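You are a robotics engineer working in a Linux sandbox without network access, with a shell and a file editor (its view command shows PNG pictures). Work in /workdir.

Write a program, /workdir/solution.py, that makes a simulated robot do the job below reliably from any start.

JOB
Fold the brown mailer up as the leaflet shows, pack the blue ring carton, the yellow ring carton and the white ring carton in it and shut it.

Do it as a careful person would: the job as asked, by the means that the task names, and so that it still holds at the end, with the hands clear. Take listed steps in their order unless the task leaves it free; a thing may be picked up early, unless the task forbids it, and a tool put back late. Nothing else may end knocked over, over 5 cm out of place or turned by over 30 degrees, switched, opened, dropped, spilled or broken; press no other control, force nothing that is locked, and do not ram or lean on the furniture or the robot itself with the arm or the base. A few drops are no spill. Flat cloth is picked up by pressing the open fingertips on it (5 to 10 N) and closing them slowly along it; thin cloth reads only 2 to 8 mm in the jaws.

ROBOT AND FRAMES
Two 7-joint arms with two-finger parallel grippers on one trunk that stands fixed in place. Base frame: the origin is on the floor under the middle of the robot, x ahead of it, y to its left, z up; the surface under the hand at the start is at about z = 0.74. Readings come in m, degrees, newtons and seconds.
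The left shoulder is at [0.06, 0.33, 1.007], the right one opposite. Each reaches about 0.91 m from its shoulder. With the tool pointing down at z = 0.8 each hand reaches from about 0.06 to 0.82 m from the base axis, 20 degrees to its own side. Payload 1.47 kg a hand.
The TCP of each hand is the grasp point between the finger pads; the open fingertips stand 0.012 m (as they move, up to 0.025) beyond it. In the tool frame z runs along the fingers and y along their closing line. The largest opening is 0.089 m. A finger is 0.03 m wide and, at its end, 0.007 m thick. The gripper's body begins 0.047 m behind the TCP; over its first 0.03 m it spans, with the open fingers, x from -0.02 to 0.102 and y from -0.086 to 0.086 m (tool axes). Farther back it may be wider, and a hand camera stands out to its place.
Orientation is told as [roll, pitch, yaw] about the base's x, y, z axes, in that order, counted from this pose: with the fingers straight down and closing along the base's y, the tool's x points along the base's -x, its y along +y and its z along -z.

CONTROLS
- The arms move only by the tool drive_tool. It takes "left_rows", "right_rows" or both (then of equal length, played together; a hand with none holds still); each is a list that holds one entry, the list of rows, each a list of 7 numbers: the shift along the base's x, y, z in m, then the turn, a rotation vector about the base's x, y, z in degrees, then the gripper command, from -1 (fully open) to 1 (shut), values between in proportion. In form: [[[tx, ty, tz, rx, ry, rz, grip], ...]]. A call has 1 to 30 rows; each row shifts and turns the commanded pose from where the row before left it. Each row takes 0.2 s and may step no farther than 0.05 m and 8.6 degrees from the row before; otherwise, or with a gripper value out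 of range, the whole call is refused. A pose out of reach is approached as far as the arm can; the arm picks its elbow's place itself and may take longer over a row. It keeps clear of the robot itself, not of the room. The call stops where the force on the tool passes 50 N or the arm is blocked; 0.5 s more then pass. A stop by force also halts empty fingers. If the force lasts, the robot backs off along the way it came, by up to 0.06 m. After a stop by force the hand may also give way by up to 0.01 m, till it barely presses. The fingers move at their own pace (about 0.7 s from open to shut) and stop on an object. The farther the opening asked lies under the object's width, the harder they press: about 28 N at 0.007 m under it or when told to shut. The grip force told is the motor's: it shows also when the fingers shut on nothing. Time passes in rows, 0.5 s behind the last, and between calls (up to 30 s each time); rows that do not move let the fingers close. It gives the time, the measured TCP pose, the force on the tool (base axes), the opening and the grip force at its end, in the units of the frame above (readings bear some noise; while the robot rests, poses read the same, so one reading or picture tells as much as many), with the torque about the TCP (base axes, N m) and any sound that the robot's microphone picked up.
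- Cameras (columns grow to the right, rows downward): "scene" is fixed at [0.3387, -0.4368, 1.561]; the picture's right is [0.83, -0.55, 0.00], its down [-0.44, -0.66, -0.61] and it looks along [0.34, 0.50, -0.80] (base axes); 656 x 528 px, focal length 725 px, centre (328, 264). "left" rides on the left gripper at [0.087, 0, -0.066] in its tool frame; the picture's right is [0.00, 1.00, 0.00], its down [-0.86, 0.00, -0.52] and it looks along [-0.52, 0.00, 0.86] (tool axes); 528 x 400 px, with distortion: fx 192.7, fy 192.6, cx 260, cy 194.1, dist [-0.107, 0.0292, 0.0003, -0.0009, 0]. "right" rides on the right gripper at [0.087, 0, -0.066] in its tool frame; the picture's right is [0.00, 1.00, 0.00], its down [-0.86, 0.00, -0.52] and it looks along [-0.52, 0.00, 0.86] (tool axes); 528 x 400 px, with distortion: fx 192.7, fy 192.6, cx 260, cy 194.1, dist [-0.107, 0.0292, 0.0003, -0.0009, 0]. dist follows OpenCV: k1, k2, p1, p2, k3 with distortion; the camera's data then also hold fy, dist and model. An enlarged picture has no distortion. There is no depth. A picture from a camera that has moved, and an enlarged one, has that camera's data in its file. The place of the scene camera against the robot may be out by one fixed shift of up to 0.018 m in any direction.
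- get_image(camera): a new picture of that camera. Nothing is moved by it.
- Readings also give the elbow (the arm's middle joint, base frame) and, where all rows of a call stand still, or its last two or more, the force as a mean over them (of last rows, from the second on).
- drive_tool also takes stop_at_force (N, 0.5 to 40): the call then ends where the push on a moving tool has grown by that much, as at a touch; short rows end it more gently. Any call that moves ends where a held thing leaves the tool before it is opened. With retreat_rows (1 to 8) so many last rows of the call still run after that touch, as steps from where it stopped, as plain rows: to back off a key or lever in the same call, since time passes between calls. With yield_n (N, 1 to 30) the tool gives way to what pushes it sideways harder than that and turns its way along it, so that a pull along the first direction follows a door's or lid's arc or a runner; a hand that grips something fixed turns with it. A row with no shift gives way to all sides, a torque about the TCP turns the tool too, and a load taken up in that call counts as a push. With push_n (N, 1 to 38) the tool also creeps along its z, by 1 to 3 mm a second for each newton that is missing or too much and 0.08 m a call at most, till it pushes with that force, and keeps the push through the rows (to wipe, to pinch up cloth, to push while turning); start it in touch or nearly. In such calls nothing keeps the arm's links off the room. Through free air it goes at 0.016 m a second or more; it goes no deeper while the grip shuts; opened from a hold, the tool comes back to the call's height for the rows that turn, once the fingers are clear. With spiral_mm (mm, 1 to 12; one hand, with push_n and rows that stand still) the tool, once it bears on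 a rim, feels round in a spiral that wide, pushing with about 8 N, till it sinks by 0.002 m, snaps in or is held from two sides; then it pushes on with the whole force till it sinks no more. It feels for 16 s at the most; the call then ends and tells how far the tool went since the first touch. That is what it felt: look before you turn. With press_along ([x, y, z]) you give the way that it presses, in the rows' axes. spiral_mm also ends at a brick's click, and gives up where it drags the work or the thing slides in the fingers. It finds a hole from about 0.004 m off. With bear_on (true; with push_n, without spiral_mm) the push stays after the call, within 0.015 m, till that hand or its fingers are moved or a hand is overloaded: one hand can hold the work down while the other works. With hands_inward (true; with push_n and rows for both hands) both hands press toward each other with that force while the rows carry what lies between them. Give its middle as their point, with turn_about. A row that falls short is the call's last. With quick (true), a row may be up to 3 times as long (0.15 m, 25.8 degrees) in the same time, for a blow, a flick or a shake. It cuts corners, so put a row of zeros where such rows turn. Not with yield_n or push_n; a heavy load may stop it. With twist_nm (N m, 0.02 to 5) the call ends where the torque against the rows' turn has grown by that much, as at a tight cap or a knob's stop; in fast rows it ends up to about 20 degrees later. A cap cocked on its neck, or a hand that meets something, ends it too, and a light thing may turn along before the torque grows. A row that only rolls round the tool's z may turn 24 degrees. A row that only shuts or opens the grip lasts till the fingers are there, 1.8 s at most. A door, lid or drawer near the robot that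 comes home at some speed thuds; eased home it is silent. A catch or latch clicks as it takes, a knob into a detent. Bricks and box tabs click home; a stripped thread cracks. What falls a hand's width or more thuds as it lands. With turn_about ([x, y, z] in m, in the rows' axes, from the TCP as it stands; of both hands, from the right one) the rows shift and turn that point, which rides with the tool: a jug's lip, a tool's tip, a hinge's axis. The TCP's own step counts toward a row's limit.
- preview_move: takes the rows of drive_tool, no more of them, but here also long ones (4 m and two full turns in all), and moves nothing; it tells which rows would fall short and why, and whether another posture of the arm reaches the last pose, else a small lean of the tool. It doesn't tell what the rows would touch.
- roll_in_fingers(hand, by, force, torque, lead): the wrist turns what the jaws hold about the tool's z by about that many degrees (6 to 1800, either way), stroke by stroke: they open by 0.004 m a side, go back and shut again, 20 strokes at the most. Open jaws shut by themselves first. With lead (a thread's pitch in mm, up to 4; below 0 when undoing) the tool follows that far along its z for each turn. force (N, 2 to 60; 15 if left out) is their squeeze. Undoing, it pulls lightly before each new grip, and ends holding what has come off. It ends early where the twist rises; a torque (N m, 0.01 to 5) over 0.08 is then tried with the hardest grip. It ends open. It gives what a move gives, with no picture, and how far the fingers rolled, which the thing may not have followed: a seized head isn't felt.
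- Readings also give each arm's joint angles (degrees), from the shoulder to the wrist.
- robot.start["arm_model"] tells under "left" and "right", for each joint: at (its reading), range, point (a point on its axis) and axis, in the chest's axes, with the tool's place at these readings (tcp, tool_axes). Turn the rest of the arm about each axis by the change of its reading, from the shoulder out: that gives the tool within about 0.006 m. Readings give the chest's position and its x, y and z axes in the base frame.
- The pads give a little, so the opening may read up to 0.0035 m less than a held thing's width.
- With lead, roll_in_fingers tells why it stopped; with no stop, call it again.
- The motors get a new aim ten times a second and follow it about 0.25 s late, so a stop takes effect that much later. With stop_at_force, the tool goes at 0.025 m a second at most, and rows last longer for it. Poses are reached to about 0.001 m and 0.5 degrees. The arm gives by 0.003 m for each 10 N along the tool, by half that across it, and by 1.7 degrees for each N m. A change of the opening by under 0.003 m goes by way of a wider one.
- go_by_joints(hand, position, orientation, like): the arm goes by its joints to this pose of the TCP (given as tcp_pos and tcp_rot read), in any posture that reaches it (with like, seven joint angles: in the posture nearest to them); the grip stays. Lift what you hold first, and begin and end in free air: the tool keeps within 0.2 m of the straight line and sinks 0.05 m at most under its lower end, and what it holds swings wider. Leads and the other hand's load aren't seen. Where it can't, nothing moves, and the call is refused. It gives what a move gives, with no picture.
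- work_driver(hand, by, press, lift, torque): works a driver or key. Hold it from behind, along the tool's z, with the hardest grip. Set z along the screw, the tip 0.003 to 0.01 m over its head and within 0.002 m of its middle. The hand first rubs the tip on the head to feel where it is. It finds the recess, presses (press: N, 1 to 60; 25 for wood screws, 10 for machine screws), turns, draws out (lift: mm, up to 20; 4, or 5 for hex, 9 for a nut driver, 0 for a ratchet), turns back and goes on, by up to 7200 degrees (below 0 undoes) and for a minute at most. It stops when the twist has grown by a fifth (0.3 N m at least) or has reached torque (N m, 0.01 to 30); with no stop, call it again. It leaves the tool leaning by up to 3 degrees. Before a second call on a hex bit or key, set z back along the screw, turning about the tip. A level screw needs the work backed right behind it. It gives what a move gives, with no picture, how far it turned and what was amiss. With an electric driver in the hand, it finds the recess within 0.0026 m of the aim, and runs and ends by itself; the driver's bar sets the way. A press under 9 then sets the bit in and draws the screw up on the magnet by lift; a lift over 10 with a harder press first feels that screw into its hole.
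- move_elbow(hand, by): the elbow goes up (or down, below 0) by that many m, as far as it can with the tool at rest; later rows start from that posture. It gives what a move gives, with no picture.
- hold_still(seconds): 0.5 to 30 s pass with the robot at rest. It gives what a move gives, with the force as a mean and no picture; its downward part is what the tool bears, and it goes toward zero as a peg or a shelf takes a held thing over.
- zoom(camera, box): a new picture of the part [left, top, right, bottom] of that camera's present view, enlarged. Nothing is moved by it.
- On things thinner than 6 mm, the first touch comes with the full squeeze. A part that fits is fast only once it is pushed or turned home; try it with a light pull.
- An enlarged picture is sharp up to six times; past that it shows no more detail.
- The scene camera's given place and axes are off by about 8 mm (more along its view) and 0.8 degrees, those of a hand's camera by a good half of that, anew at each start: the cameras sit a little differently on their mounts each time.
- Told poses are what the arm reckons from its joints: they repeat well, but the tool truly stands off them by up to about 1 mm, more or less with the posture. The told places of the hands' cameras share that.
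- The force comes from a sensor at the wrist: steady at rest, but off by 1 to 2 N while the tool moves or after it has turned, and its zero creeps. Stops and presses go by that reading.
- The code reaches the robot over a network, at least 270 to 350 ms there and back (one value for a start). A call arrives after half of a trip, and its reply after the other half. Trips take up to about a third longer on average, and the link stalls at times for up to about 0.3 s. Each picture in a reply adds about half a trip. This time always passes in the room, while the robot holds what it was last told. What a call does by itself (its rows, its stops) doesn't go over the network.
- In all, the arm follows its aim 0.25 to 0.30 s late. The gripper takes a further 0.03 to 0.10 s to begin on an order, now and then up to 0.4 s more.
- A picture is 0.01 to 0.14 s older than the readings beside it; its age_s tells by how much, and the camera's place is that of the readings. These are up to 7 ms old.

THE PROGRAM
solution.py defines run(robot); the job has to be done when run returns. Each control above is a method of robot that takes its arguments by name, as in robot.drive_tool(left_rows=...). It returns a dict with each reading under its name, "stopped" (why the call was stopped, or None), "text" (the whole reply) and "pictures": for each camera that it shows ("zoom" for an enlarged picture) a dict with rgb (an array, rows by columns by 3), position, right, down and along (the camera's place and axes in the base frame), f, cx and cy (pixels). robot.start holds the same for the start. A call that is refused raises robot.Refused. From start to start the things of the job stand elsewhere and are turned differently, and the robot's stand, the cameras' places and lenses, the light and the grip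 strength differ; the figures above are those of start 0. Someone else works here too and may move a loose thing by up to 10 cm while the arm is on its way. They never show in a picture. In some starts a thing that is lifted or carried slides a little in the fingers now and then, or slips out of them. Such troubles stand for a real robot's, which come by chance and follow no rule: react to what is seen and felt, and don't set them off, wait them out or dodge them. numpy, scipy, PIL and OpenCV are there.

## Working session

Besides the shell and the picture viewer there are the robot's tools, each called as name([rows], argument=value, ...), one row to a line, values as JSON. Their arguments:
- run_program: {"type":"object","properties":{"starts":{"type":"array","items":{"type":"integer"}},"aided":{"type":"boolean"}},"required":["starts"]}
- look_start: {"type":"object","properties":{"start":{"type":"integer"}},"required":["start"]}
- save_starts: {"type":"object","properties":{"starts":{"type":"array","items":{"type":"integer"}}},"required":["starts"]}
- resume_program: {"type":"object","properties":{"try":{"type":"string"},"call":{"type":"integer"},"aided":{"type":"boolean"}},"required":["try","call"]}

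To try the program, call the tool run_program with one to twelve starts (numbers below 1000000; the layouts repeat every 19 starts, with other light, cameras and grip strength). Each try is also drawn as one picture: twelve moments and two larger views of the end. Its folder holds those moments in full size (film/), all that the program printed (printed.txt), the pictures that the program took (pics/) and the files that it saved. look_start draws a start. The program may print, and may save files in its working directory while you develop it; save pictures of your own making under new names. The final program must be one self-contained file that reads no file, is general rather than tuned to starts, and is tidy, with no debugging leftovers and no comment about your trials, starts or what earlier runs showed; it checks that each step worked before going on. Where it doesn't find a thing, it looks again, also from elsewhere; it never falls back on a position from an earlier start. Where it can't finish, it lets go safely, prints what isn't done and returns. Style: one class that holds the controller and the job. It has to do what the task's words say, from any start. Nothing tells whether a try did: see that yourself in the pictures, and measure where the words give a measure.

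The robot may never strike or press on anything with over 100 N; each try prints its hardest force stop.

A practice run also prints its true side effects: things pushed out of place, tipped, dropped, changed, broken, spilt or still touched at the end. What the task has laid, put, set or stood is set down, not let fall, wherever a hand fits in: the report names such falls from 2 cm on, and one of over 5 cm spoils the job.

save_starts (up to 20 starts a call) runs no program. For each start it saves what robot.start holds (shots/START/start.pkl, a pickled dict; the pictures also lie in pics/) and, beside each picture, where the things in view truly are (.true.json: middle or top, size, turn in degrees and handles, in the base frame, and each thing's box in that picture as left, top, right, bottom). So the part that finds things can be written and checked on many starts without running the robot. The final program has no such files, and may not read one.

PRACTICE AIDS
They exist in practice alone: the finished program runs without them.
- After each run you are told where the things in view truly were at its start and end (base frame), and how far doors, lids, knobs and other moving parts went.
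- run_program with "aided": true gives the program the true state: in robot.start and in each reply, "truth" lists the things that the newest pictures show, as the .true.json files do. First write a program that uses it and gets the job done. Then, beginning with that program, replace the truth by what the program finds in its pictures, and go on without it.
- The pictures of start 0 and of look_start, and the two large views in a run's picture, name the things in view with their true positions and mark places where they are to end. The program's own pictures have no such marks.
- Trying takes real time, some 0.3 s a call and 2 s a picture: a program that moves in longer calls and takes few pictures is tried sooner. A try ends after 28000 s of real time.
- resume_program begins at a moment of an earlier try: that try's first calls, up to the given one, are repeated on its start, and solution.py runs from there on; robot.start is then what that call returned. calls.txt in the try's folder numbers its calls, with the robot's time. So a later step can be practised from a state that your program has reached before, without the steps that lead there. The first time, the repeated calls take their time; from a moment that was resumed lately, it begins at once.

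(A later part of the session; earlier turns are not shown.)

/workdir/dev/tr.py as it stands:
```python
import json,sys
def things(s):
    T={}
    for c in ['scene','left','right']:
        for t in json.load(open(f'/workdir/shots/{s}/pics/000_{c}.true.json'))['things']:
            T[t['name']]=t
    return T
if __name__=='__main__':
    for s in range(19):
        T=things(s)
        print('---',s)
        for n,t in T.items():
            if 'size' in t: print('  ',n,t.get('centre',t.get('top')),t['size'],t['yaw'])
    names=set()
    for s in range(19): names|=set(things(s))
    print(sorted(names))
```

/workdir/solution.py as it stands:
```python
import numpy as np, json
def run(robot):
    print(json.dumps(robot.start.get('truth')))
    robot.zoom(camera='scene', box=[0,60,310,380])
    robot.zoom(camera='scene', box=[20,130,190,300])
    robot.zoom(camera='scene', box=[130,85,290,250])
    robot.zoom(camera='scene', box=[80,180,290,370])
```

run_program(starts=[13], aided=true)

```text
start 13: the program ran to its end; ended at 2 s after 4 calls; force stops 0; side effects: none; picture: runs/002_start13/film.png
truly, at the start (base frame, m): brown mailer middle [0.584, -0.022, 0.741], turned -114.0 degrees; blue ring carton middle [0.662, 0.249, 0.754], turned -76.0 degrees; brown mailer inside top [0.588, -0.024, 0.743], turned -114.0 degrees; yellow ring carton middle [0.819, 0.181, 0.754], turned 9.0 degrees; white ring carton middle [0.574, -0.379, 0.754], turned 57.0 degrees; brown mailer right inner wall middle [0.508, -0.191, 0.741], turned to 0.0 degrees (shut 90.0, open 0.0); brown mailer right front ear middle [0.459, -0.095, 0.741], turned to -0.0 degrees (shut 90.0, open 0.0); brown mailer right wall top middle [0.521, -0.163, 0.741],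 turned to 0.0 degrees (shut 90.0, open 0.0); brown mailer right outer wall middle [0.533, -0.135, 0.741], turned to -0.0 degrees (shut 90.0, open 0.0); brown mailer left front ear middle [0.556, 0.119, 0.741], turned to -0.0 degrees (shut 90.0, open 0.0); brown mailer front wall middle [0.507, 0.012, 0.741], turned to 0.0 degrees (shut 90.0, open 0.0); brown mailer right back ear middle [0.612, -0.164, 0.741], turned to 0.0 degrees (shut 90.0, open 0.0); brown mailer left outer wall middle [0.635, 0.09, 0.741], turned to -0.0 degrees (shut 90.0, open 0.0); brown mailer left wall top middle [0.647, 0.118, 0.741], turned to 0.0 degrees (shut 90.0, open 0.0); brown mailer left inner wall middle [0.66, 0.146, 0.741], turned to 0.0 degrees (shut 90.0, open 0.0); steel flask middle [0.665, 0.405, 0.807], turned -90.0 degrees
truly, at the end (base frame, m): brown mailer middle [0.584, -0.022, 0.741], turned -114.0 degrees; blue ring carton middle [0.662, 0.249, 0.754], turned -76.0 degrees; brown mailer inside top [0.588, -0.024, 0.743], turned -114.0 degrees; yellow ring carton middle [0.819, 0.181, 0.754], turned 9.0 degrees; white ring carton middle [0.574, -0.379, 0.754], turned 57.0 degrees; brown mailer right inner wall middle [0.508, -0.191, 0.741], turned to 0.0 degrees (shut 90.0, open 0.0); brown mailer right front ear middle [0.459, -0.095, 0.741], turned to -0.0 degrees (shut 90.0, open 0.0); brown mailer right wall top middle [0.521, -0.163, 0.741], turned to 0.0 degrees (shut 90.0, open 0.0); brown mailer right outer wall middle [0.533, -0.135, 0.741], turned to -0.0 degrees (shut 90.0, open 0.0); brown mailer left front ear middle [0.556, 0.119, 0.741], turned to -0.0 degrees (shut 90.0, open 0.0); brown mailer front wall middle [0.507, 0.012, 0.741], turned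 to 0.0 degrees (shut 90.0, open 0.0); brown mailer right back ear middle [0.612, -0.164, 0.741], turned to 0.0 degrees (shut 90.0, open 0.0); brown mailer left outer wall middle [0.635, 0.09, 0.741], turned to -0.0 degrees (shut 90.0, open 0.0); brown mailer left wall top middle [0.647, 0.118, 0.741], turned to 0.0 degrees (shut 90.0, open 0.0); brown mailer left inner wall middle [0.66, 0.146, 0.741], turned to 0.0 degrees (shut 90.0, open 0.0); steel flask middle [0.665, 0.405, 0.807], turned -90.0 degrees
truly, parts that move: brown mailer right inner wall turns from 90 (shut) to 0 (open) degrees: 0 at the start, 0 to 0 on the way, 0 at the end; brown mailer right front ear turns from 90 (shut) to 0 (open) degrees: -0 at the start, -0 to -0 on the way, -0 at the end; brown mailer right wall top turns from 90 (shut) to 0 (open) degrees: 0 at the start, 0 to 0 on the way, 0 at the end; brown mailer right outer wall turns from 90 (shut) to 0 (open) degrees: -0 at the start, -0 to -0 on the way, -0 at the end; brown mailer left front ear turns from 90 (shut) to 0 (open) degrees: -0 at the start, -0 to -0 on the way, -0 at the end; brown mailer front wall turns from 90 (shut) to 0 (open) degrees: 0 at the start, 0 to 0 on the way, 0 at the end; brown mailer right back ear turns from 90 (shut) to 0 (open) degrees: 0 at the start, 0 to 0 on the way, 0 at the end; brown mailer left outer wall turns from 90 (shut) to 0 (open) degrees: -0 at the start, -0 to -0 on the way, -0 at the end
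", "centre": [0.819, 0.181, 0.754], "size": [0.038, 0.06, 0.028], "yaw": 9.0, "tilt": 0, "foot_top_z": [0.74, 0.768]}, {"name": "white ring carton", "centre": [0.574, -0.379, 0.754], "size": [0.038, 0.06, 0.028], "yaw": 57.0, "tilt": 0, "foot_top_z": [0.74, 0.768]}, {"name": "brown mailer right inner wall", "centre": [0.508, -0.191, 0.741], "handles": [[0.5, -0.208, 0.741]], "moves": "turns", "axis": [-0.91, 0.41, 0.0], "pivot": [0.519, -0.166, 0.741], "now": 0.0, "shut_open": [90.0, 0.0]}, {"name": "brown mailer right front ear", "centre": [0.459, -0.095, 0.741], "handles": [[0.455, -0.115, 0.741]], "moves": "turns", "axis": [-0.91, 0.41, 0.0], "pivot": [0.468, -0.071, 0.741], "now": -0.0, "shut_open": [90.0, 0.0]}, {"name": "brown mailer right wall top", "centre": [0.521, -0.163, 0.741], "moves": "turns", "axis": [-0.91, 0.41, 0.0], "pivot": [0.522, -0.16, 0.741], "now": 0.0, "shut_open": [90.0, 0.0]}, {"name": "brown mailer right outer wall", "centre": [0.533, -0.135, 0.741], "moves": "turns", "axis": [-0.91, 0.41, 0.0], "pivot": [0.545, -0.11, 0.741], "now": -0.0, "shut_open": [90.0, 0.0]}, {"name": "brown mailer left front ear", "centre": [0.556, 0.119, 0.741], "handles": [[0.568, 0.136, 0.741]], "moves": "turns", "axis": [0.91, -0.41, 0.0], "pivot": [0.544, 0.097, 0.741], "now": -0.0, "shut_open": [90.0, 0.0]}, {"name": "brown mailer front wall", "centre": [0.507, 0.012, 0.741], "moves": "turns", "axis": [0.41, 0.91, 0.0], "pivot": [0.532, 0.001, 0.741], "now": 0.0, "shut_open": [90.0, 0.0]}, {"name": "brown mailer right back ear", "centre": [0.612, -0.164, 0.741], "handles": [[0.6, -0.181, 0.741]], "moves": "turns", "axis": [-0.91, 0.41, 0.0], "pivot": [0.624, -0.142, 0.741], "now": 0.0, "shut_open": [90.0, 0.0]}, {"name": "brown mailer left outer wall", "centre":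 [0.635, 0.09, 0.741], "moves": "turns", "axis": [0.91, -0.41, 0.0], "pivot": [0.623, 0.065, 0.741], "now": -0.0, "shut_open": [90.0, 0.0]}, {"name": "brown mailer left wall top", "centre": [0.647, 0.118, 0.741], "moves": "turns", "axis": [0.91, -0.41, 0.0], "pivot": [0.646, 0.115, 0.741], "now": 0.0, "shut_open": [90.0, 0.0]}, {"name": "brown mailer left inner wall", "centre": [0.66, 0.146, 0.741], "handles": [[0.668, 0.164, 0.741]], "moves": "turns", "axis": [0.91, -0.41, 0.0], "pivot": [0.649, 0.121, 0.741], "now": 0.0, "shut_open": [90.0, 0.0]}, {"name": "steel flask", "centre": [0.665, 0.405, 0.807], "size": [0.112, 0.112, 0.135], "yaw": -90.0, "tilt": 0, "foot_top_z": [0.74, 0.875]}]
```

```bash
cd /workdir; ls -R runs/002_start13; cat runs/002_start13/calls.txt; python3 -c "
from PIL import Image
import glob
for f in sorted(glob.glob('runs/002_start13/*/*.png'))+['runs/002_start13/film.png']: print(f, Image.open(f).size)"
```

```text
runs/002_start13:
calls.txt
film
film.png
pics
printed.txt
solution.py

runs/002_start13/film:
00_0s.png
01_0s.png
02_0s.png
03_0s.png
04_0s.png
05_0s.png
06_2s.png
07_2s.png
08_2s.png
09_2s.png
10_2s.png
11_2s.png

runs/002_start13/pics:
000_left.json
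000_left.png
000_right.json
000_right.png
000_scene.json
000_scene.png
001_zoom.json
001_zoom.png
002_zoom.json
002_zoom.png
003_zoom.json
003_zoom.png
004_zoom.json
004_zoom.png
1 0.2 s zoom
2 0.7 s zoom
3 1.2 s zoom
4 1.7 s zoom
runs/002_start13/film/00_0s.png (640, 400)
runs/002_start13/film/01_0s.png (640, 400)
runs/002_start13/film/02_0s.png (640, 400)
runs/002_start13/film/03_0s.png (640, 400)
runs/002_start13/film/04_0s.png (640, 400)
runs/002_start13/film/05_0s.png (640, 400)
runs/002_start13/film/06_2s.png (640, 400)
runs/002_start13/film/07_2s.png (640, 400)
runs/002_start13/film/08_2s.png (640, 400)
runs/002_start13/film/09_2s.png (640, 400)
runs/002_start13/film/10_2s.png (640, 400)
runs/002_start13/film/11_2s.png (640, 400)
runs/002_start13/pics/000_left.png (528, 400)
runs/002_start13/pics/000_right.png (528, 400)
runs/002_start13/pics/000_scene.png (656, 528)
runs/002_start13/pics/001_zoom.png (656, 528)
runs/002_start13/pics/002_zoom.png (656, 528)
runs/002_start13/pics/003_zoom.png (656, 528)
runs/002_start13/pics/004_zoom.png (656, 528)
runs/002_start13/film.png (1280, 1000)
```

View /workdir/runs/002_start13/film.png

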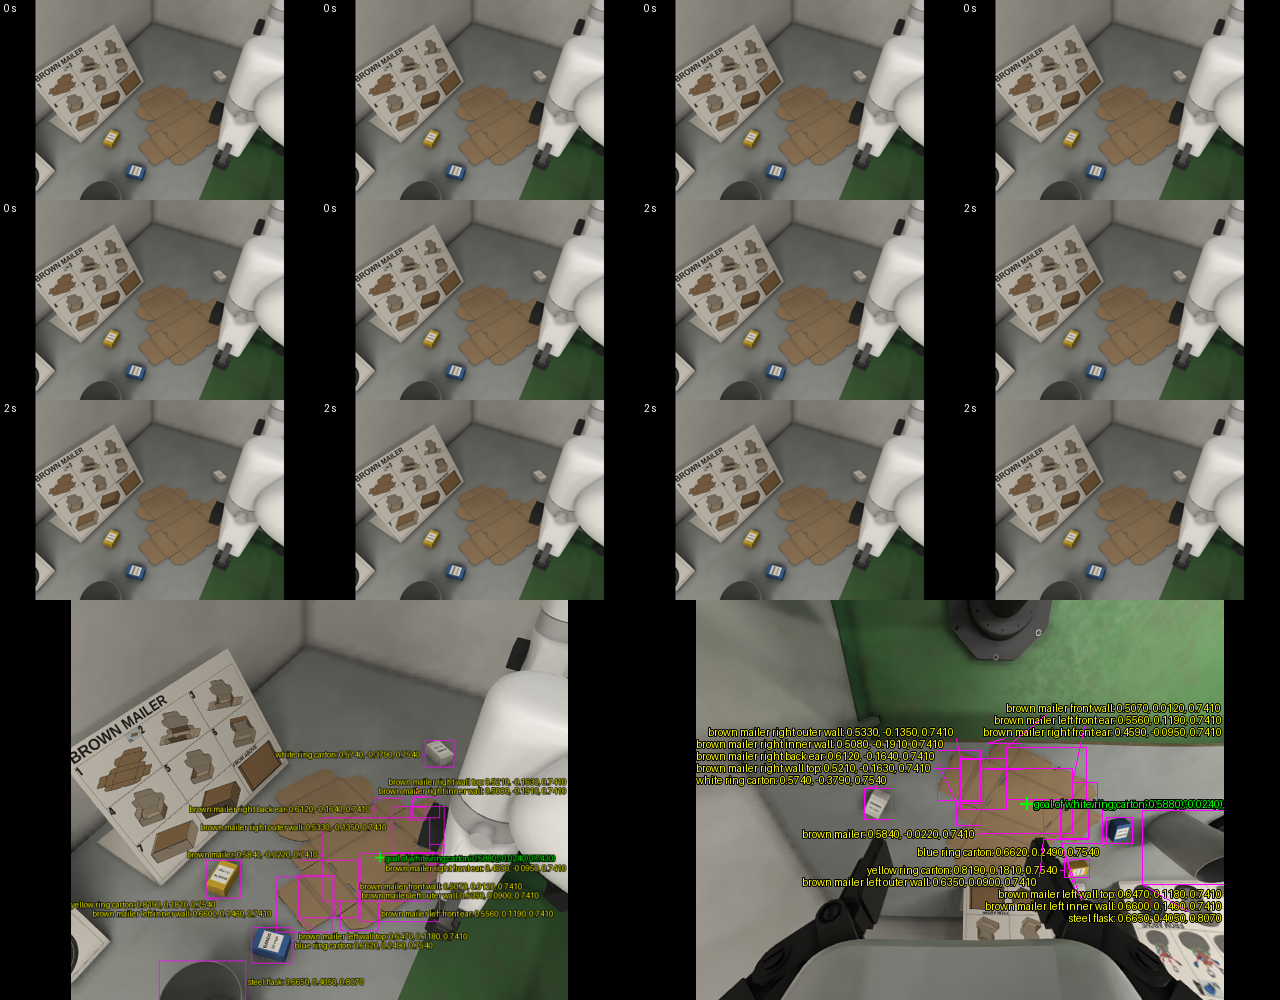

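```bash
cd /workdir; cat > dev/mont.py <<'E'
import sys,glob
from PIL import Image, ImageDraw
def mont(files,out,cols=3,w=None):
    ims=[Image.open(f).convert('RGB') for f in files]
    if w: ims=[im.resize((w,int(im.size[1]*w/im.size[0])),Image.LANCZOS) for im in ims]
    W=max(i.size[0] for i in ims);H=max(i.size[1] for i in ims)
    cols=min(cols,len(ims))
    M=Image.new('RGB',(W*cols,H*((len(ims)+cols-1)//cols)))
    for i,(im,f) in enumerate(zip(ims,files)):
        ImageDraw.Draw(im).text((3,3),f.split('/')[-1],fill=(255,255,0))
        M.paste(im,((i%cols)*W,(i//cols)*H))
    M.save(out)
if __name__=='__main__':
    cols=int(sys.argv[1]); w=int(sys.argv[2])
    mont(sys.argv[3:],'/workdir/view/m.png',cols,w or None)
E
python3 dev/mont.py 2 0 runs/002_start13/pics/*zoom.png
```

```text
(no output)
```

View /workdir/view/m.png

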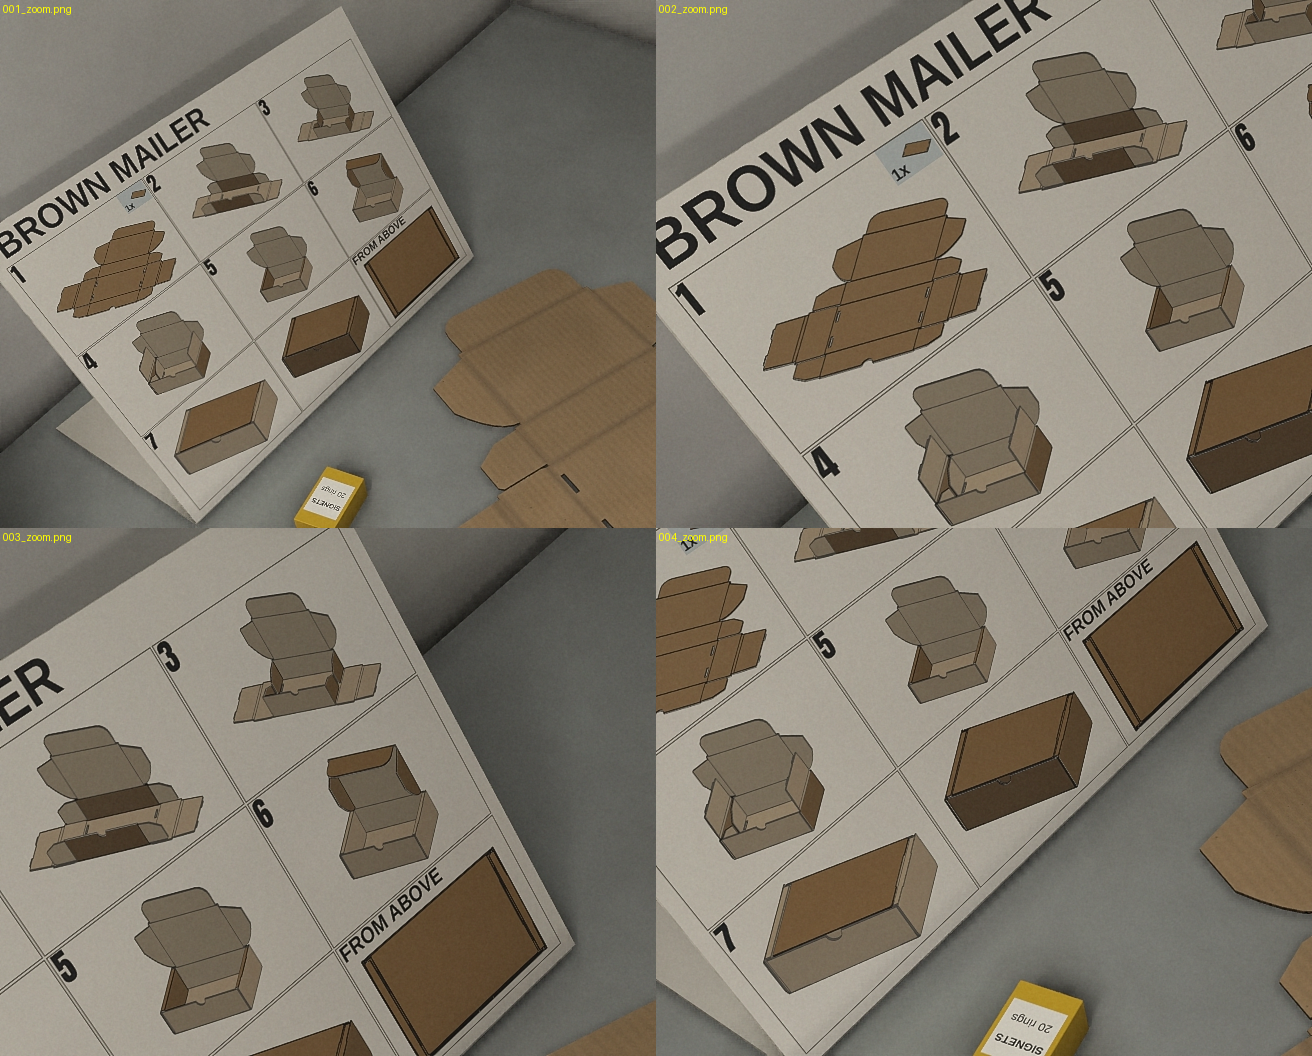

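```bash
cd /workdir; cat > dev/geo.py <<'E'
import numpy as np,sys
sys.path.insert(0,'/workdir/dev')
from tr import things
np.set_printoptions(precision=1,suppress=True)
D={}
for s in range(19):
    T=things(s); m=T['brown mailer']; c=np.array(m['centre']); 
    a=np.array(T['brown mailer right outer wall']['pivot'] if 'brown mailer right outer wall' in T else c)-np.array(T['brown mailer left outer wall']['pivot'] if 'brown mailer left outer wall' in T else c)
    y=np.radians(m['yaw']); y2=np.arctan2(a[1],a[0]); y=(y+y2)/2
    R=np.array([[np.cos(y),-np.sin(y),0],[np.sin(y),np.cos(y),0],[0,0,1]])
    for n,t in T.items():
        if 'pivot' in t:
            D.setdefault(n,[]).append(np.r_[(t['centre']-c)@R*1000,(t['pivot']-c)@R*1000,np.array(t['axis'])@R*10,(np.array(t.get('handles',[c])[0])-c)@R*1000,t['now'],t['shut_open']])
for n in sorted(D): print(n[13:].ljust(18),len(D[n]),np.mean(D[n],0), np.std(D[n],0).max().round(1))
import pickle
for s in range(19):
    d=pickle.load(open(f'/workdir/shots/{s}/start.pkl','rb'))
    p=d['pictures']
    print(s,d['left_tcp_pos'],d['right_tcp_pos'],d['left_tcp_rot'],d['chest position'],np.round(p['scene']['position'],2).tolist(),p['scene']['f'],p['left']['f'],p['left']['rgb'].shape,p['scene']['rgb'].shape)
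E
python3 dev/geo.py
```

```text
back wall          13 [-0.2 85.1  0.  -0.  57.4  0.  10.  -0.   0.   0.   0.   0.   0.  90.
  0. ] 0.5
front wall         14 [ -2.  -84.4  -0.1  -1.3 -57.3   0.  -10.    0.3   0.    0.    0.    0.
   0.   90.    0. ] 7.3
left back ear      6 [-117.9   83.5    0.   -92.6   85.6    0.    -0.    10.     0.  -138.
   79.3    0.     0.    90.     0. ] 0.7
left front ear     16 [-119.   -81.     0.   -93.8  -83.5   -0.1    0.2   10.     0.  -139.2
  -76.7    0.     0.    90.     0. ] 12.3
left inner wall    12 [-184.8   -0.2    0.  -157.7   -0.     0.    -0.    10.     0.  -204.
   -0.3    0.     0.    90.     0. ] 0.7
left lid wing      6 [-104.7  169.9    0.   -84.4  167.     0.     0.    10.     0.  -122.7
  182.1    0.     0.    90.     0. ] 1.0
left outer wall    14 [-123.6   -0.3    0.   -95.8   -0.1    0.     0.    10.     0.     0.
    0.     0.     0.    90.     0. ] 0.6
left wall top      13 [-154.3   -0.2    0.  -150.8   -0.1    0.    -0.    10.     0.     0.
    0.     0.     0.    90.     0. ] 0.6
lid                10 [ -0.3 168.5   0.   -0.1 112.7   0.   10.   -0.    0.    0.    0.    0.
   0.   90.    0. ] 0.8
right back ear     15 [117.7  83.6   0.   92.5  85.7   0.   -0.  -10.    0.  137.9  79.8   0.
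   0.   90.    0. ] 0.6
right front ear    16 [115.4 -86.1  -0.1  90.4 -87.4  -0.1  -0.2 -10.    0.  135.7 -82.5   0.
   0.   90.    0. ] 10.2
right inner wall   14 [184.7  -0.1   0.  157.5  -0.    0.   -0.  -10.    0.  203.8  -0.2   0.
   0.   90.    0. ] 0.8
right lid wing     10 [104.6 169.7   0.   84.4 166.7   0.   -0.  -10.    0.  122.6 182.1   0.
   0.   90.    0. ] 0.9
right outer wall   15 [123.4  -0.1   0.   95.8  -0.1   0.   -0.  -10.    0.    0.    0.    0.
   0.   90.    0. ] 0.6
right wall top     15 [154.4   0.1   0.  150.8  -0.1   0.   -0.  -10.    0.    0.    0.    0.
   0.   90.    0. ] 0.6
tuck flap          7 [ -0.7 248.4   0.   -0.6 224.2   0.   10.   -0.    0.   -0.5 264.2   0.
   0.   90.    0. ] 1.0
0 [0.4751, 0.2854, 1.011] [0.3765, -0.1058, 1.0681] [-0.3, 0.1, 0.2] [0.0002, 0.0001, 1.007] [0.34, -0.44, 1.56] 725.3 192.7 (400, 528, 3) (528, 656, 3)
1 [0.3995, 0.2326, 1.0652] [0.455, -0.0843, 1.0239] [0.1, -0.1, -0.1] [0.0001, -0.0002, 1.007] [-0.04, 0.39, 1.53] 609.8 192.7 (400, 528, 3) (528, 656, 3)
2 [0.4288, 0.1748, 1.0143] [0.5337, -0.3309, 0.9833] [0.0, 0.0, 0.0] [0.0, 0.0001, 1.0071] [0.11, 0.99, 2.17] 725.3 192.7 (400, 528, 3) (528, 656, 3)
3 [0.3883, 0.2517, 1.0506] [0.459, -0.0587, 1.0058] [0.1, -0.1, 0.0] [0.0001, -0.0001, 1.0071] [0.36, 0.58, 1.61] 490.2 192.7 (400, 528, 3) (528, 656, 3)
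4 [0.3784, 0.1002, 1.0709] [0.4305, -0.3159, 1.016] [0.0, 0.0, 0.0] [0.0001, -0.0, 1.0071] [0.32, 0.63, 1.43] 580.3 192.7 (400, 528, 3) (528, 656, 3)
5 [0.4252, 0.3228, 1.0266] [0.597, -0.1717, 0.9769] [0.0, 0.0, 0.0] [0.0001, 0.0001, 1.0071] [0.17, -0.27, 1.59] 522.2 192.7 (400, 528, 3) (528, 656, 3)
6 [0.4007, 0.2313, 1.0721] [0.4519, -0.098, 0.9991] [0.0, -0.1, 0.0] [0.0, -0.0001, 1.007] [0.43, 0.72, 1.39] 596.8 192.7 (400, 528, 3) (528, 656, 3)
7 [0.4477, 0.4585, 1.0174] [0.4621, -0.0262, 0.9849] [0.0, 0.0, 0.0] [0.0, 0.0, 1.0071] [0.5, -0.34, 1.57] 532.0 192.7 (400, 528, 3) (528, 656, 3)
8 [0.4619, 0.2684, 0.9976] [0.4471, -0.1204, 0.9738] [0.1, -0.1, 0.0] [-0.0, 0.0, 1.0069] [0.27, -0.43, 1.57] 557.6 192.7 (400, 528, 3) (528, 656, 3)
9 [0.4331, 0.1638, 1.0426] [0.4216, -0.1902, 1.0617] [0.0, 0.0, 0.0] [0.0, 0.0001, 1.007] [0.47, 0.77, 1.37] 581.8 192.7 (400, 528, 3) (528, 656, 3)
10 [0.3753, 0.271, 1.0663] [0.4537, -0.0912, 1.0499] [0.1, 0.0, 0.0] [0.0001, 0.0001, 1.007] [0.37, 0.81, 1.4] 641.3 192.7 (400, 528, 3) (528, 656, 3)
11 [0.4555, 0.6616, 0.9885] [0.4312, -0.2586, 1.0212] [0.0, 0.0, 0.0] [0.0001, 0.0, 1.0069] [0.22, 0.65, 1.7] 725.3 192.7 (400, 528, 3) (528, 656, 3)
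12 [0.3987, 0.2341, 1.0812] [0.5304, -0.0926, 1.0203] [0.2, 0.0, 0.0] [-0.0001, -0.0, 1.0069] [0.45, 0.64, 1.49] 505.5 192.7 (400, 528, 3) (528, 656, 3)
13 [0.4202, 0.194, 1.0429] [0.4223, -0.1904, 1.0501] [0.1, 0.1, 0.0] [-0.0001, -0.0, 1.0071] [0.44, 0.52, 1.5] 595.4 192.7 (400, 528, 3) (528, 656, 3)
14 [0.3662, 0.2829, 1.0826] [0.4456, -0.1251, 1.0114] [0.0, 0.1, 0.0] [0.0, -0.0, 1.007] [0.18, 0.61, 1.85] 725.3 192.7 (400, 528, 3) (528, 656, 3)
15 [0.3962, 0.2376, 1.0437] [0.4383, -0.1481, 1.0447] [-0.2, 0.1, 0.0] [-0.0001, 0.0001, 1.007] [0.06, 0.93, 2.11] 725.3 192.7 (400, 528, 3) (528, 656, 3)
16 [0.4202, 0.3298, 1.0358] [0.4445, -0.1281, 1.0581] [0.1, 0.0, 0.0] [-0.0001, 0.0002, 1.007] [0.39, 0.83, 1.32] 649.7 192.7 (400, 528, 3) (528, 656, 3)
17 [0.4318, 0.1666, 1.0421] [0.4103, -0.2132, 1.0501] [0.0, 0.0, 0.0] [0.0, -0.0, 1.0071] [0.38, 0.54, 1.47] 553.2 192.7 (400, 528, 3) (528, 656, 3)
18 [0.4002, 0.232, 1.0659] [0.449, -0.1129, 0.9864] [0.0, -0.1, 0.0] [0.0001, -0.0, 1.0071] [0.4, 0.71, 1.43] 598.7 192.7 (400, 528, 3) (528, 656, 3)
```

```bash
cd /workdir; cat > dev/base.py <<'E'
import numpy as np, json, pickle, cv2
from scipy.spatial.transform import Rotation as Rot
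R0 = np.array([[-1.,0,0],[0,1,0],[0,0,-1]])
def rpy(r,p,y): return Rot.from_euler('xyz',[r,p,y],degrees=True).as_matrix()@R0
def to_rpy(R): return Rot.from_matrix(R@R0.T).as_euler('xyz',degrees=True)
def rv(axis,deg): return Rot.from_rotvec(np.radians(deg)*np.array(axis,float)/np.linalg.norm(axis)).as_matrix()
class Base:
    def __init__(s,robot):
        s.r=robot; s.last=robot.start; s.p={}; s.R={}; s.g={}
        if 'left_tcp_pos' not in s.last: s.last=robot.hold_still(seconds=0.5)
        for h in ('left','right'):
            s.sync(h); s.g[h]=1-2*s.last[h+'_gripper_width']/0.089
    def sync(s,h):
        s.p[h]=np.array(s.last[h+'_tcp_pos']); s.R[h]=rpy(*s.last[h+'_tcp_rot'])
    def move(s,step=0.04,ang=8,n=None,tail=0,**kw):
        T={h:kw.pop(h) for h in ('left','right') if h in kw}
        N=n or 1
        for h,(p,R,g) in list(T.items()):
            p=s.p[h] if p is None else np.array(p,float); R=s.R[h] if R is None else R; g=s.g[h] if g is None else g
            T[h]=(p,R,g)
            N=max(N,int(np.ceil(np.linalg.norm(p-s.p[h])/step)),int(np.ceil(np.degrees(Rot.from_matrix(R@s.R[h].T).magnitude())/ang)))
        rows={}
        for h,(p,R,g) in T.items():
            rows[h]=[list((p-s.p[h])/N)+list(np.degrees(Rot.from_matrix(R@s.R[h].T).as_rotvec())/N)+[float(np.clip(g,-1,1))]]*N+[[0]*6+[float(np.clip(g,-1,1))]]*tail
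            s.p[h],s.R[h],s.g[h]=p,R,g
        for k in range(0,N+tail,30):
            s.last=s.r.drive_tool(**{h+'_rows':[rows[h][k:k+30]] for h in rows},**kw)
            if s.last['stopped']:
                print('STOP',s.last['stopped'])
                for h in T: s.sync(h)
                break
        return s.last
E
cat dev/base.py > solution.py; cat >> solution.py <<'E'
def run(robot):
    b=Base(robot)
    # blank from above with right camera
    r=b.move(left=([0.40,0.45,1.05],None,None),right=([0.58,0.074,0.95],rpy(0,31,0),None))
    print(r['text'], r.keys(), list(r['pictures']))
    robot.get_image(camera='right')
    robot.zoom(camera='right',box=[110,80,410,307])
    for bx in ([130,95,270,201],[250,95,390,201],[130,185,270,291],[250,185,390,291]):
        robot.zoom(camera='right',box=bx)
    b.move(right=([0.70,0.074,0.95],rpy(0,31,0),None))
    robot.zoom(camera='right',box=[160,120,360,271])
    # gripper pictures: the left camera looks along -y at the right hand
    Rl=rv([1,0,0],-59)@rpy(0,0,-90)
    r=b.move(left=([0.45,0.2,1.0],Rl,None),right=([0.45,-0.1,1.0],rpy(0,0,90),-1))
    print(r['text'])
    out=[]
    for R,g in [(rpy(0,0,90),-1),(rpy(0,0,90),-0.4),(rpy(0,0,90),0.3),(rpy(0,0,90),1),(rpy(0,0,0),1)]:
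        r=b.move(right=(None,R,g),tail=4)
        print(r['right_gripper_width'])
        a=robot.get_image(camera='left')
        z=robot.zoom(camera='left',box=[190,110,330,216])
        out.append((r,a,z))
    pickle.dump(out,open('grip.pkl','wb'))
E
```

```text
(no output)
```

run_program(starts=[16], aided=true)

```text
start 16: the program ran to its end; ended at 27 s after 25 calls; force stops 0; side effects: none; picture: runs/003_start16/film.png
truly, at the start (base frame, m): brown mailer middle [0.498, 0.074, 0.741], turned -91.0 degrees; blue ring carton middle [0.582, 0.338, 0.754], turned 153.0 degrees; brown mailer inside top [0.502, 0.074, 0.743], turned -91.0 degrees; yellow ring carton middle [0.723, 0.434, 0.754], turned 169.0 degrees; white ring carton middle [0.572, -0.263, 0.754], turned 160.0 degrees; brown mailer left inner wall middle [0.5, 0.259, 0.741], turned to 0.0 degrees (shut 90.0, open 0.0); brown mailer right inner wall middle [0.495, -0.111, 0.741], turned to 0.0 degrees (shut 90.0, open 0.0); brown mailer left wall top middle [0.5, 0.228, 0.741], turned to 0.0 degrees (shut 90.0, open 0.0); brown mailer right wall top middle [0.496, -0.08, 0.741], turned to 0.0 degrees (shut 90.0, open 0.0); brown mailer left front ear middle [0.416, 0.193, 0.741], turned to -0.0 degrees (shut 90.0, open 0.0); brown mailer right front ear middle [0.412, -0.042, 0.741], turned to -0.0 degrees (shut 90.0, open 0.0); brown mailer right outer wall middle [0.496, -0.049, 0.741], turned to -0.0 degrees (shut 90.0, open 0.0); brown mailer left outer wall middle [0.499, 0.198, 0.741], turned to -0.0 degrees (shut 90.0, open 0.0); brown mailer right back ear middle [0.58, -0.045, 0.741], turned to 0.0 degrees (shut 90.0, open 0.0); brown mailer left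 back ear middle [0.583, 0.191, 0.741], turned to 0.0 degrees (shut 90.0, open 0.0); steel flask middle [0.615, 0.555, 0.807], turned -90.0 degrees
truly, at the end (base frame, m): brown mailer middle [0.498, 0.074, 0.741], turned -91.0 degrees; blue ring carton middle [0.582, 0.338, 0.754], turned 153.0 degrees; brown mailer inside top [0.502, 0.074, 0.743], turned -91.0 degrees; yellow ring carton middle [0.723, 0.434, 0.754], turned 169.0 degrees; white ring carton middle [0.572, -0.263, 0.754], turned 160.0 degrees; brown mailer right front ear middle [0.412, -0.042, 0.741], turned to -0.0 degrees (shut 90.0, open 0.0); brown mailer left inner wall middle [0.5, 0.259, 0.741], turned to 0.0 degrees (shut 90.0, open 0.0); brown mailer left wall top middle [0.5, 0.228, 0.741], turned to 0.0 degrees (shut 90.0, open 0.0); brown mailer right wall top middle [0.496, -0.08, 0.741], turned to 0.0 degrees (shut 90.0, open 0.0); brown mailer left front ear middle [0.416, 0.193, 0.741], turned to -0.0 degrees (shut 90.0, open 0.0); brown mailer right inner wall middle [0.495, -0.111, 0.741], turned to 0.0 degrees (shut 90.0, open 0.0); brown mailer right outer wall middle [0.496, -0.049, 0.741], turned to -0.0 degrees (shut 90.0, open 0.0); brown mailer left outer wall middle [0.499, 0.198, 0.741], turned to -0.0 degrees (shut 90.0, open 0.0); brown mailer front wall middle [0.413, 0.075, 0.741], turned to 0.0 degrees (shut 90.0, open 0.0); brown mailer left back ear middle [0.583, 0.191, 0.741], turned to 0.0 degrees (shut 90.0, open 0.0); brown mailer right back ear middle [0.58, -0.045, 0.741], turned to 0.0 degrees (shut 90.0, open 0.0)
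truly, parts that move: brown mailer left inner wall turns from 90 (shut) to 0 (open) degrees: 0 at the start, 0 to 0 on the way, 0 at the end; brown mailer right inner wall turns from 90 (shut) to 0 (open) degrees: 0 at the start, 0 to 0 on the way, 0 at the end; brown mailer left wall top turns from 90 (shut) to 0 (open) degrees: 0 at the start, 0 to 0 on the way, 0 at the end; brown mailer right wall top turns from 90 (shut) to 0 (open) degrees: 0 at the start, 0 to 0 on the way, 0 at the end; brown mailer left front ear turns from 90 (shut) to 0 (open) degrees: -0 at the start, -0 to -0 on the way, -0 at the end; brown mailer right front ear turns from 90 (shut) to 0 (open) degrees: -0 at the start, -0 to -0 on the way, -0 at the end; brown mailer right outer wall turns from 90 (shut) to 0 (open) degrees: -0 at the start, -0 to -0 on the way, -0 at the end; brown mailer left outer wall turns from 90 (shut) to 0 (open) degrees: -0 at the start, -0 to -0 on the way, -0 at the end
t_tcp_rot: [0.0, 0.0, 0.0]
left_contact_force: [0.0, -0.2, 0.1]
left_moment: [0.02, 0.0, -0.02]
left_gripper_width: 0.0889
left_grasp_force: 0.1
left_joint angles: [59.4, -49.3, -51.6, 123.9, -36.4, 91.5, -161.2]
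left_elbow: [-0.0068, 0.5241, 1.223]
right_tcp_pos: [0.5458, 0.0229, 0.9769]
right_tcp_rot: [0.2, 23.1, 0.2]
right_contact_force: [-0.1, -0.7, -0.8]
right_moment: [0.09, 0.01, -0.03]
right_gripper_width: 0.0889
right_grasp_force: 0.0
right_joint angles: [31.7, 62.6, -7.9, 17.9, 19.9, 119.3, -146.5]
right_elbow: [0.3051, -0.1871, 1.0962]
right hand out of reach, approached as far as the arm can: row 6 (row 6: the arm is stretched; short by 0.029 m and 3.0 degrees)
left joints allow a turn about the tool's z of: [50.0, -360.0]
right joints allow a turn about the tool's z of: [320.0, -30.0]
chest position: [-0.0001, 0.0002, 1.007]
chest axes: [[1.0, 0.0, 0.0], [0.0, 1.0, 0.0], [0.0, 0.0, 1.0]] dict_keys(['stopped', 'text', 'time_s', 'left_tcp_pos', 'left_tcp_rot', 'left_contact_force', 'left_moment', 'left_gripper_width', 'left_grasp_force', 'left_joint angles', 'left_elbow', 'right_tcp_pos', 'right_tcp_rot', 'right_contact_force', 'right_moment', 'right_gripper_width', 'right_grasp_force', 'right_joint angles', 'right_elbow', 'right hand out of reach, approached as far as the arm can', "left joints allow a turn about the tool's z of", "right joints allow a turn about the tool's z of", 'chest position', 'chest axes', 'truth', 'pictures']) []
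time_s: 9.7
left_tcp_pos: [0.4336, 0.277, 1.0176]
left_tcp_rot: [-14.6, -36.0, -47.1]
left_contact_force: [-0.6, -2.5, 1.9]
left_moment: [0.48, -0.04, 0.17]
left_gripper_width: 0.0889
left_grasp_force: 0.1
left_joint angles: [98.6, -115.6, -49.9, 136.9, -66.7, 98.5, -175.3]
left_elbow: [0.1419, 0.6, 0.911]
left hand out of reach, approached as far as the arm can: row 9 (row 9: joint 2, 7 at its end (1 is at the shoulder); short by 0.006 m and 3.0 degrees)
right_tcp_pos: [0.3854, -0.0896, 1.0093]
right_tcp_rot: [5.8, 2.6, 58.1]
right_contact_force: [1.7, 0.3, -0.1]
right_moment: [-0.05, 0.26, 0.02]
right_gripper_width: 0.0889
right_grasp_force: 0.0
right_joint angles: [-61.2, 38.7, 112.9, 118.4, -29.6, 83.0, -175.1]
right_elbow: [0.183, -0.453, 1.2491]
left joints allow a turn about the tool's z of: [0.0, -360.0]
right joints allow a turn about the tool's z of: [360.0, -30.0]
chest position: [-0.0001, 0.0002, 1.007]
chest axes: [[1.0, -0.0002, 0.0], [0.0002, 1.0, 0.0], [0.0, 0.0, 1.0]]
0.0889
0.062
0.0308
0.0
0.0
```

```bash
cd /workdir; ls runs/003_start16/pics | grep png | tr '\n' ' '; python3 -c "
import pkgutil,sys
print([m.name for m in pkgutil.iter_modules() if m.name not in sys.stdlib_module_names])"; which gcc g++ cc clang; python3 dev/mont.py 3 0 runs/003_start16/pics/*zoom.png
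```

```text
000_left.png 000_right.png 000_scene.png 002_right.png 003_zoom.png 004_zoom.png 005_zoom.png 006_zoom.png 007_zoom.png 010_zoom.png 014_left.png 015_zoom.png 017_left.png 018_zoom.png 021_left.png 022_zoom.png 024_left.png 025_zoom.png 028_left.png 029_zoom.png ['solution', 'cv2', 'robot_link', '__hello__', '__phello__', '_sysconfigdata__linux_x86_64-linux-gnu', 'test', '_ctypes_test', '_testbuffer', '_testcapi', '_testclinic', '_testclinic_limited', '_testexternalinspection', '_testimportmultiple', '_testinternalcapi', '_testlimitedcapi', '_testmultiphase', '_testsinglephase', '_xxtestfuzz', 'xxlimited', 'xxlimited_35', 'xxsubtype', 'OpenGL', 'PIL', 'absl', 'etils', 'fsspec', 'glfw', 'importlib_resources', 'mujoco', 'numpy', 'scipy', 'typing_extensions', 'zipp']which: no gcc in (/usr/local/sbin:/usr/local/bin:/usr/sbin:/usr/bin:/sbin:/bin)
which: no g++ in (/usr/local/sbin:/usr/local/bin:/usr/sbin:/usr/bin:/sbin:/bin)
which: no cc in (/usr/local/sbin:/usr/local/bin:/usr/sbin:/usr/bin:/sbin:/bin)
which: no clang in (/usr/local/sbin:/usr/local/bin:/usr/sbin:/usr/bin:/sbin:/bin)
```

View /workdir/view/m.png

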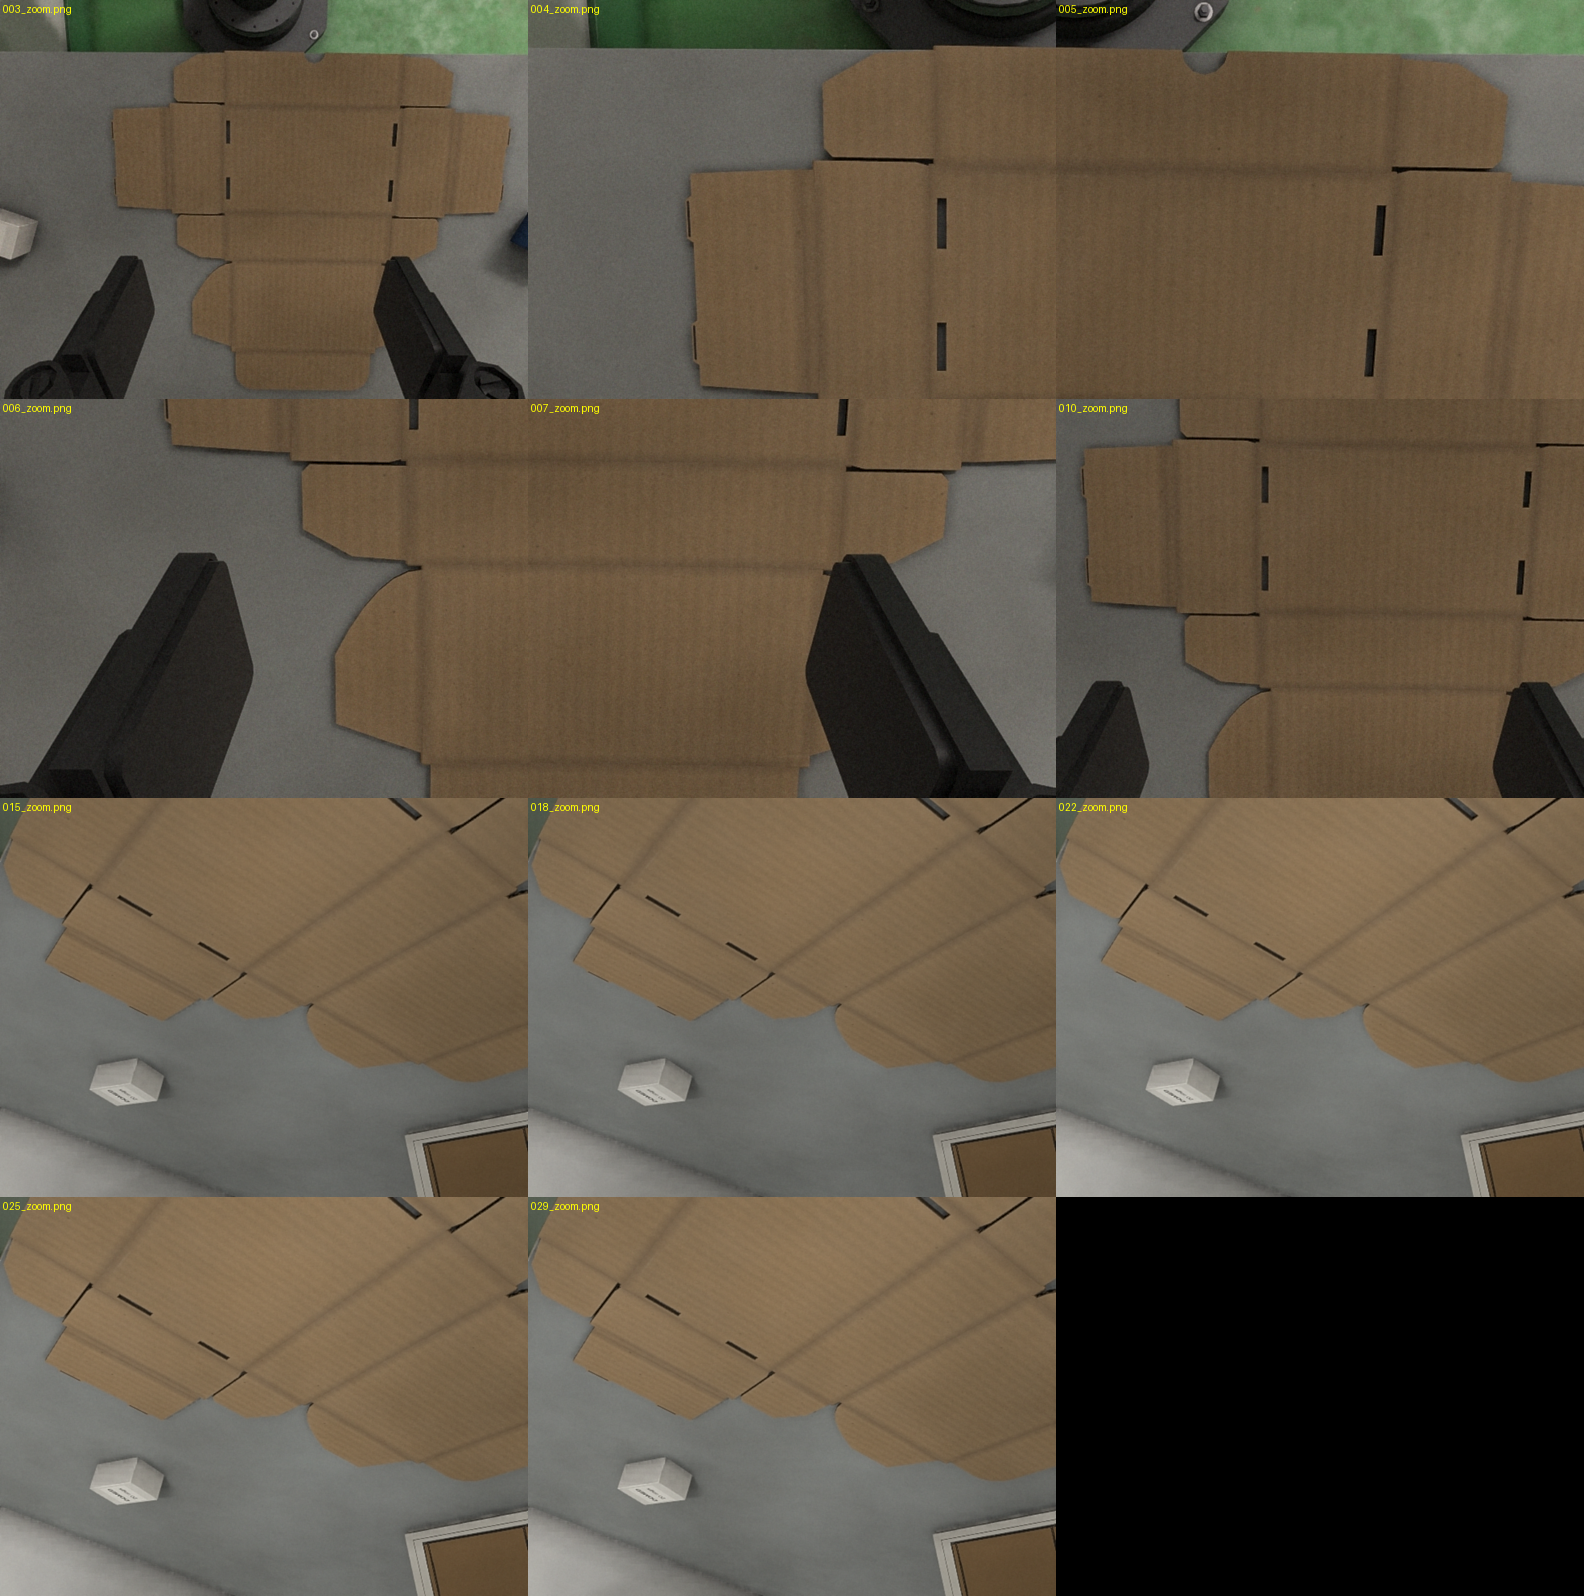

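```bash
cd /workdir; cat > dev/cam.py <<'E'
import numpy as np, json, cv2
from PIL import Image
def load(f):
    c=json.load(open(f[:-4]+'.json')); c={k:(np.array(v) if isinstance(v,list) else v) for k,v in c.items()}
    c['rgb']=np.array(Image.open(f).convert('RGB')); return c
def proj(c,P):
    d=np.asarray(P,float)-c['position']; z=d@c['along']; x=d@c['right']/z; y=d@c['down']/z
    if c.get('dist') is not None:
        k1,k2,p1,p2,k3=c['dist']; r2=x*x+y*y; k=1+k1*r2+k2*r2*r2+k3*r2**3
        x,y=x*k+2*p1*x*y+p2*(r2+2*x*x), y*k+p1*(r2+2*y*y)+2*p2*x*y
    return np.stack([c['cx']+c['f']*x,c['cy']+c.get('fy',c['f'])*y],-1)
def ortho(c,o,ex,ey,xr,yr,res):
    X,Y=np.meshgrid(np.arange(xr[0],xr[1],res),np.arange(yr[1],yr[0],-res))
    P=np.array(o)+X[...,None]*ex+Y[...,None]*ey
    uv=(proj(c,P)-0.5).astype(np.float32)
    return cv2.remap(c['rgb'],uv[...,0],uv[...,1],cv2.INTER_CUBIC)
E
cat runs/003_start16/pics/004_zoom.json; python3 - <<'E'
import sys; sys.path.insert(0,'dev')
from cam import *
y=np.radians(-91); ex=np.array([np.cos(y),np.sin(y),0]); ey=np.array([-np.sin(y),np.cos(y),0])
res=0.00025
xr=(-0.02,0.225);yr=(-0.125,0.285)
out=None
for n in ['003','006','004']:
    c=load(f'runs/003_start16/pics/{n}_zoom.png')
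    im=ortho(c,[0.498,0.074,0.743],ex,ey,xr,yr,res)
    if out is None: out=im
    else:
        m=cv2.erode((im.sum(2)>0).astype(np.uint8),np.ones((7,7)))>0; out[m]=im[m]
out=np.clip(out*1.5,0,255).astype(np.uint8)
for x in range(-20,225,10):
    u=int((x/1000-xr[0])/res); out[::4,u]=(0,0,255); cv2.putText(out,str(x),(u-10,12),0,0.35,(255,255,0))
for v in range(-120,285,10):
    u=int((yr[1]-v/1000)/res); out[u,::4]=(0,0,255); cv2.putText(out,str(v),(0,u),0,0.35,(255,255,0))
Image.fromarray(out).save('view/o.png')
E
```

```text
{"position": [0.4934, 0.0219, 1.0713], "right": [-0.0016, 1.0, 0.0009], "down": [0.99, 0.0015, 0.141], "along": [0.141, 0.0011, -0.99], "f": 677.4, "cx": 490.4, "cy": 373.7, "age_s": 0.021}
```

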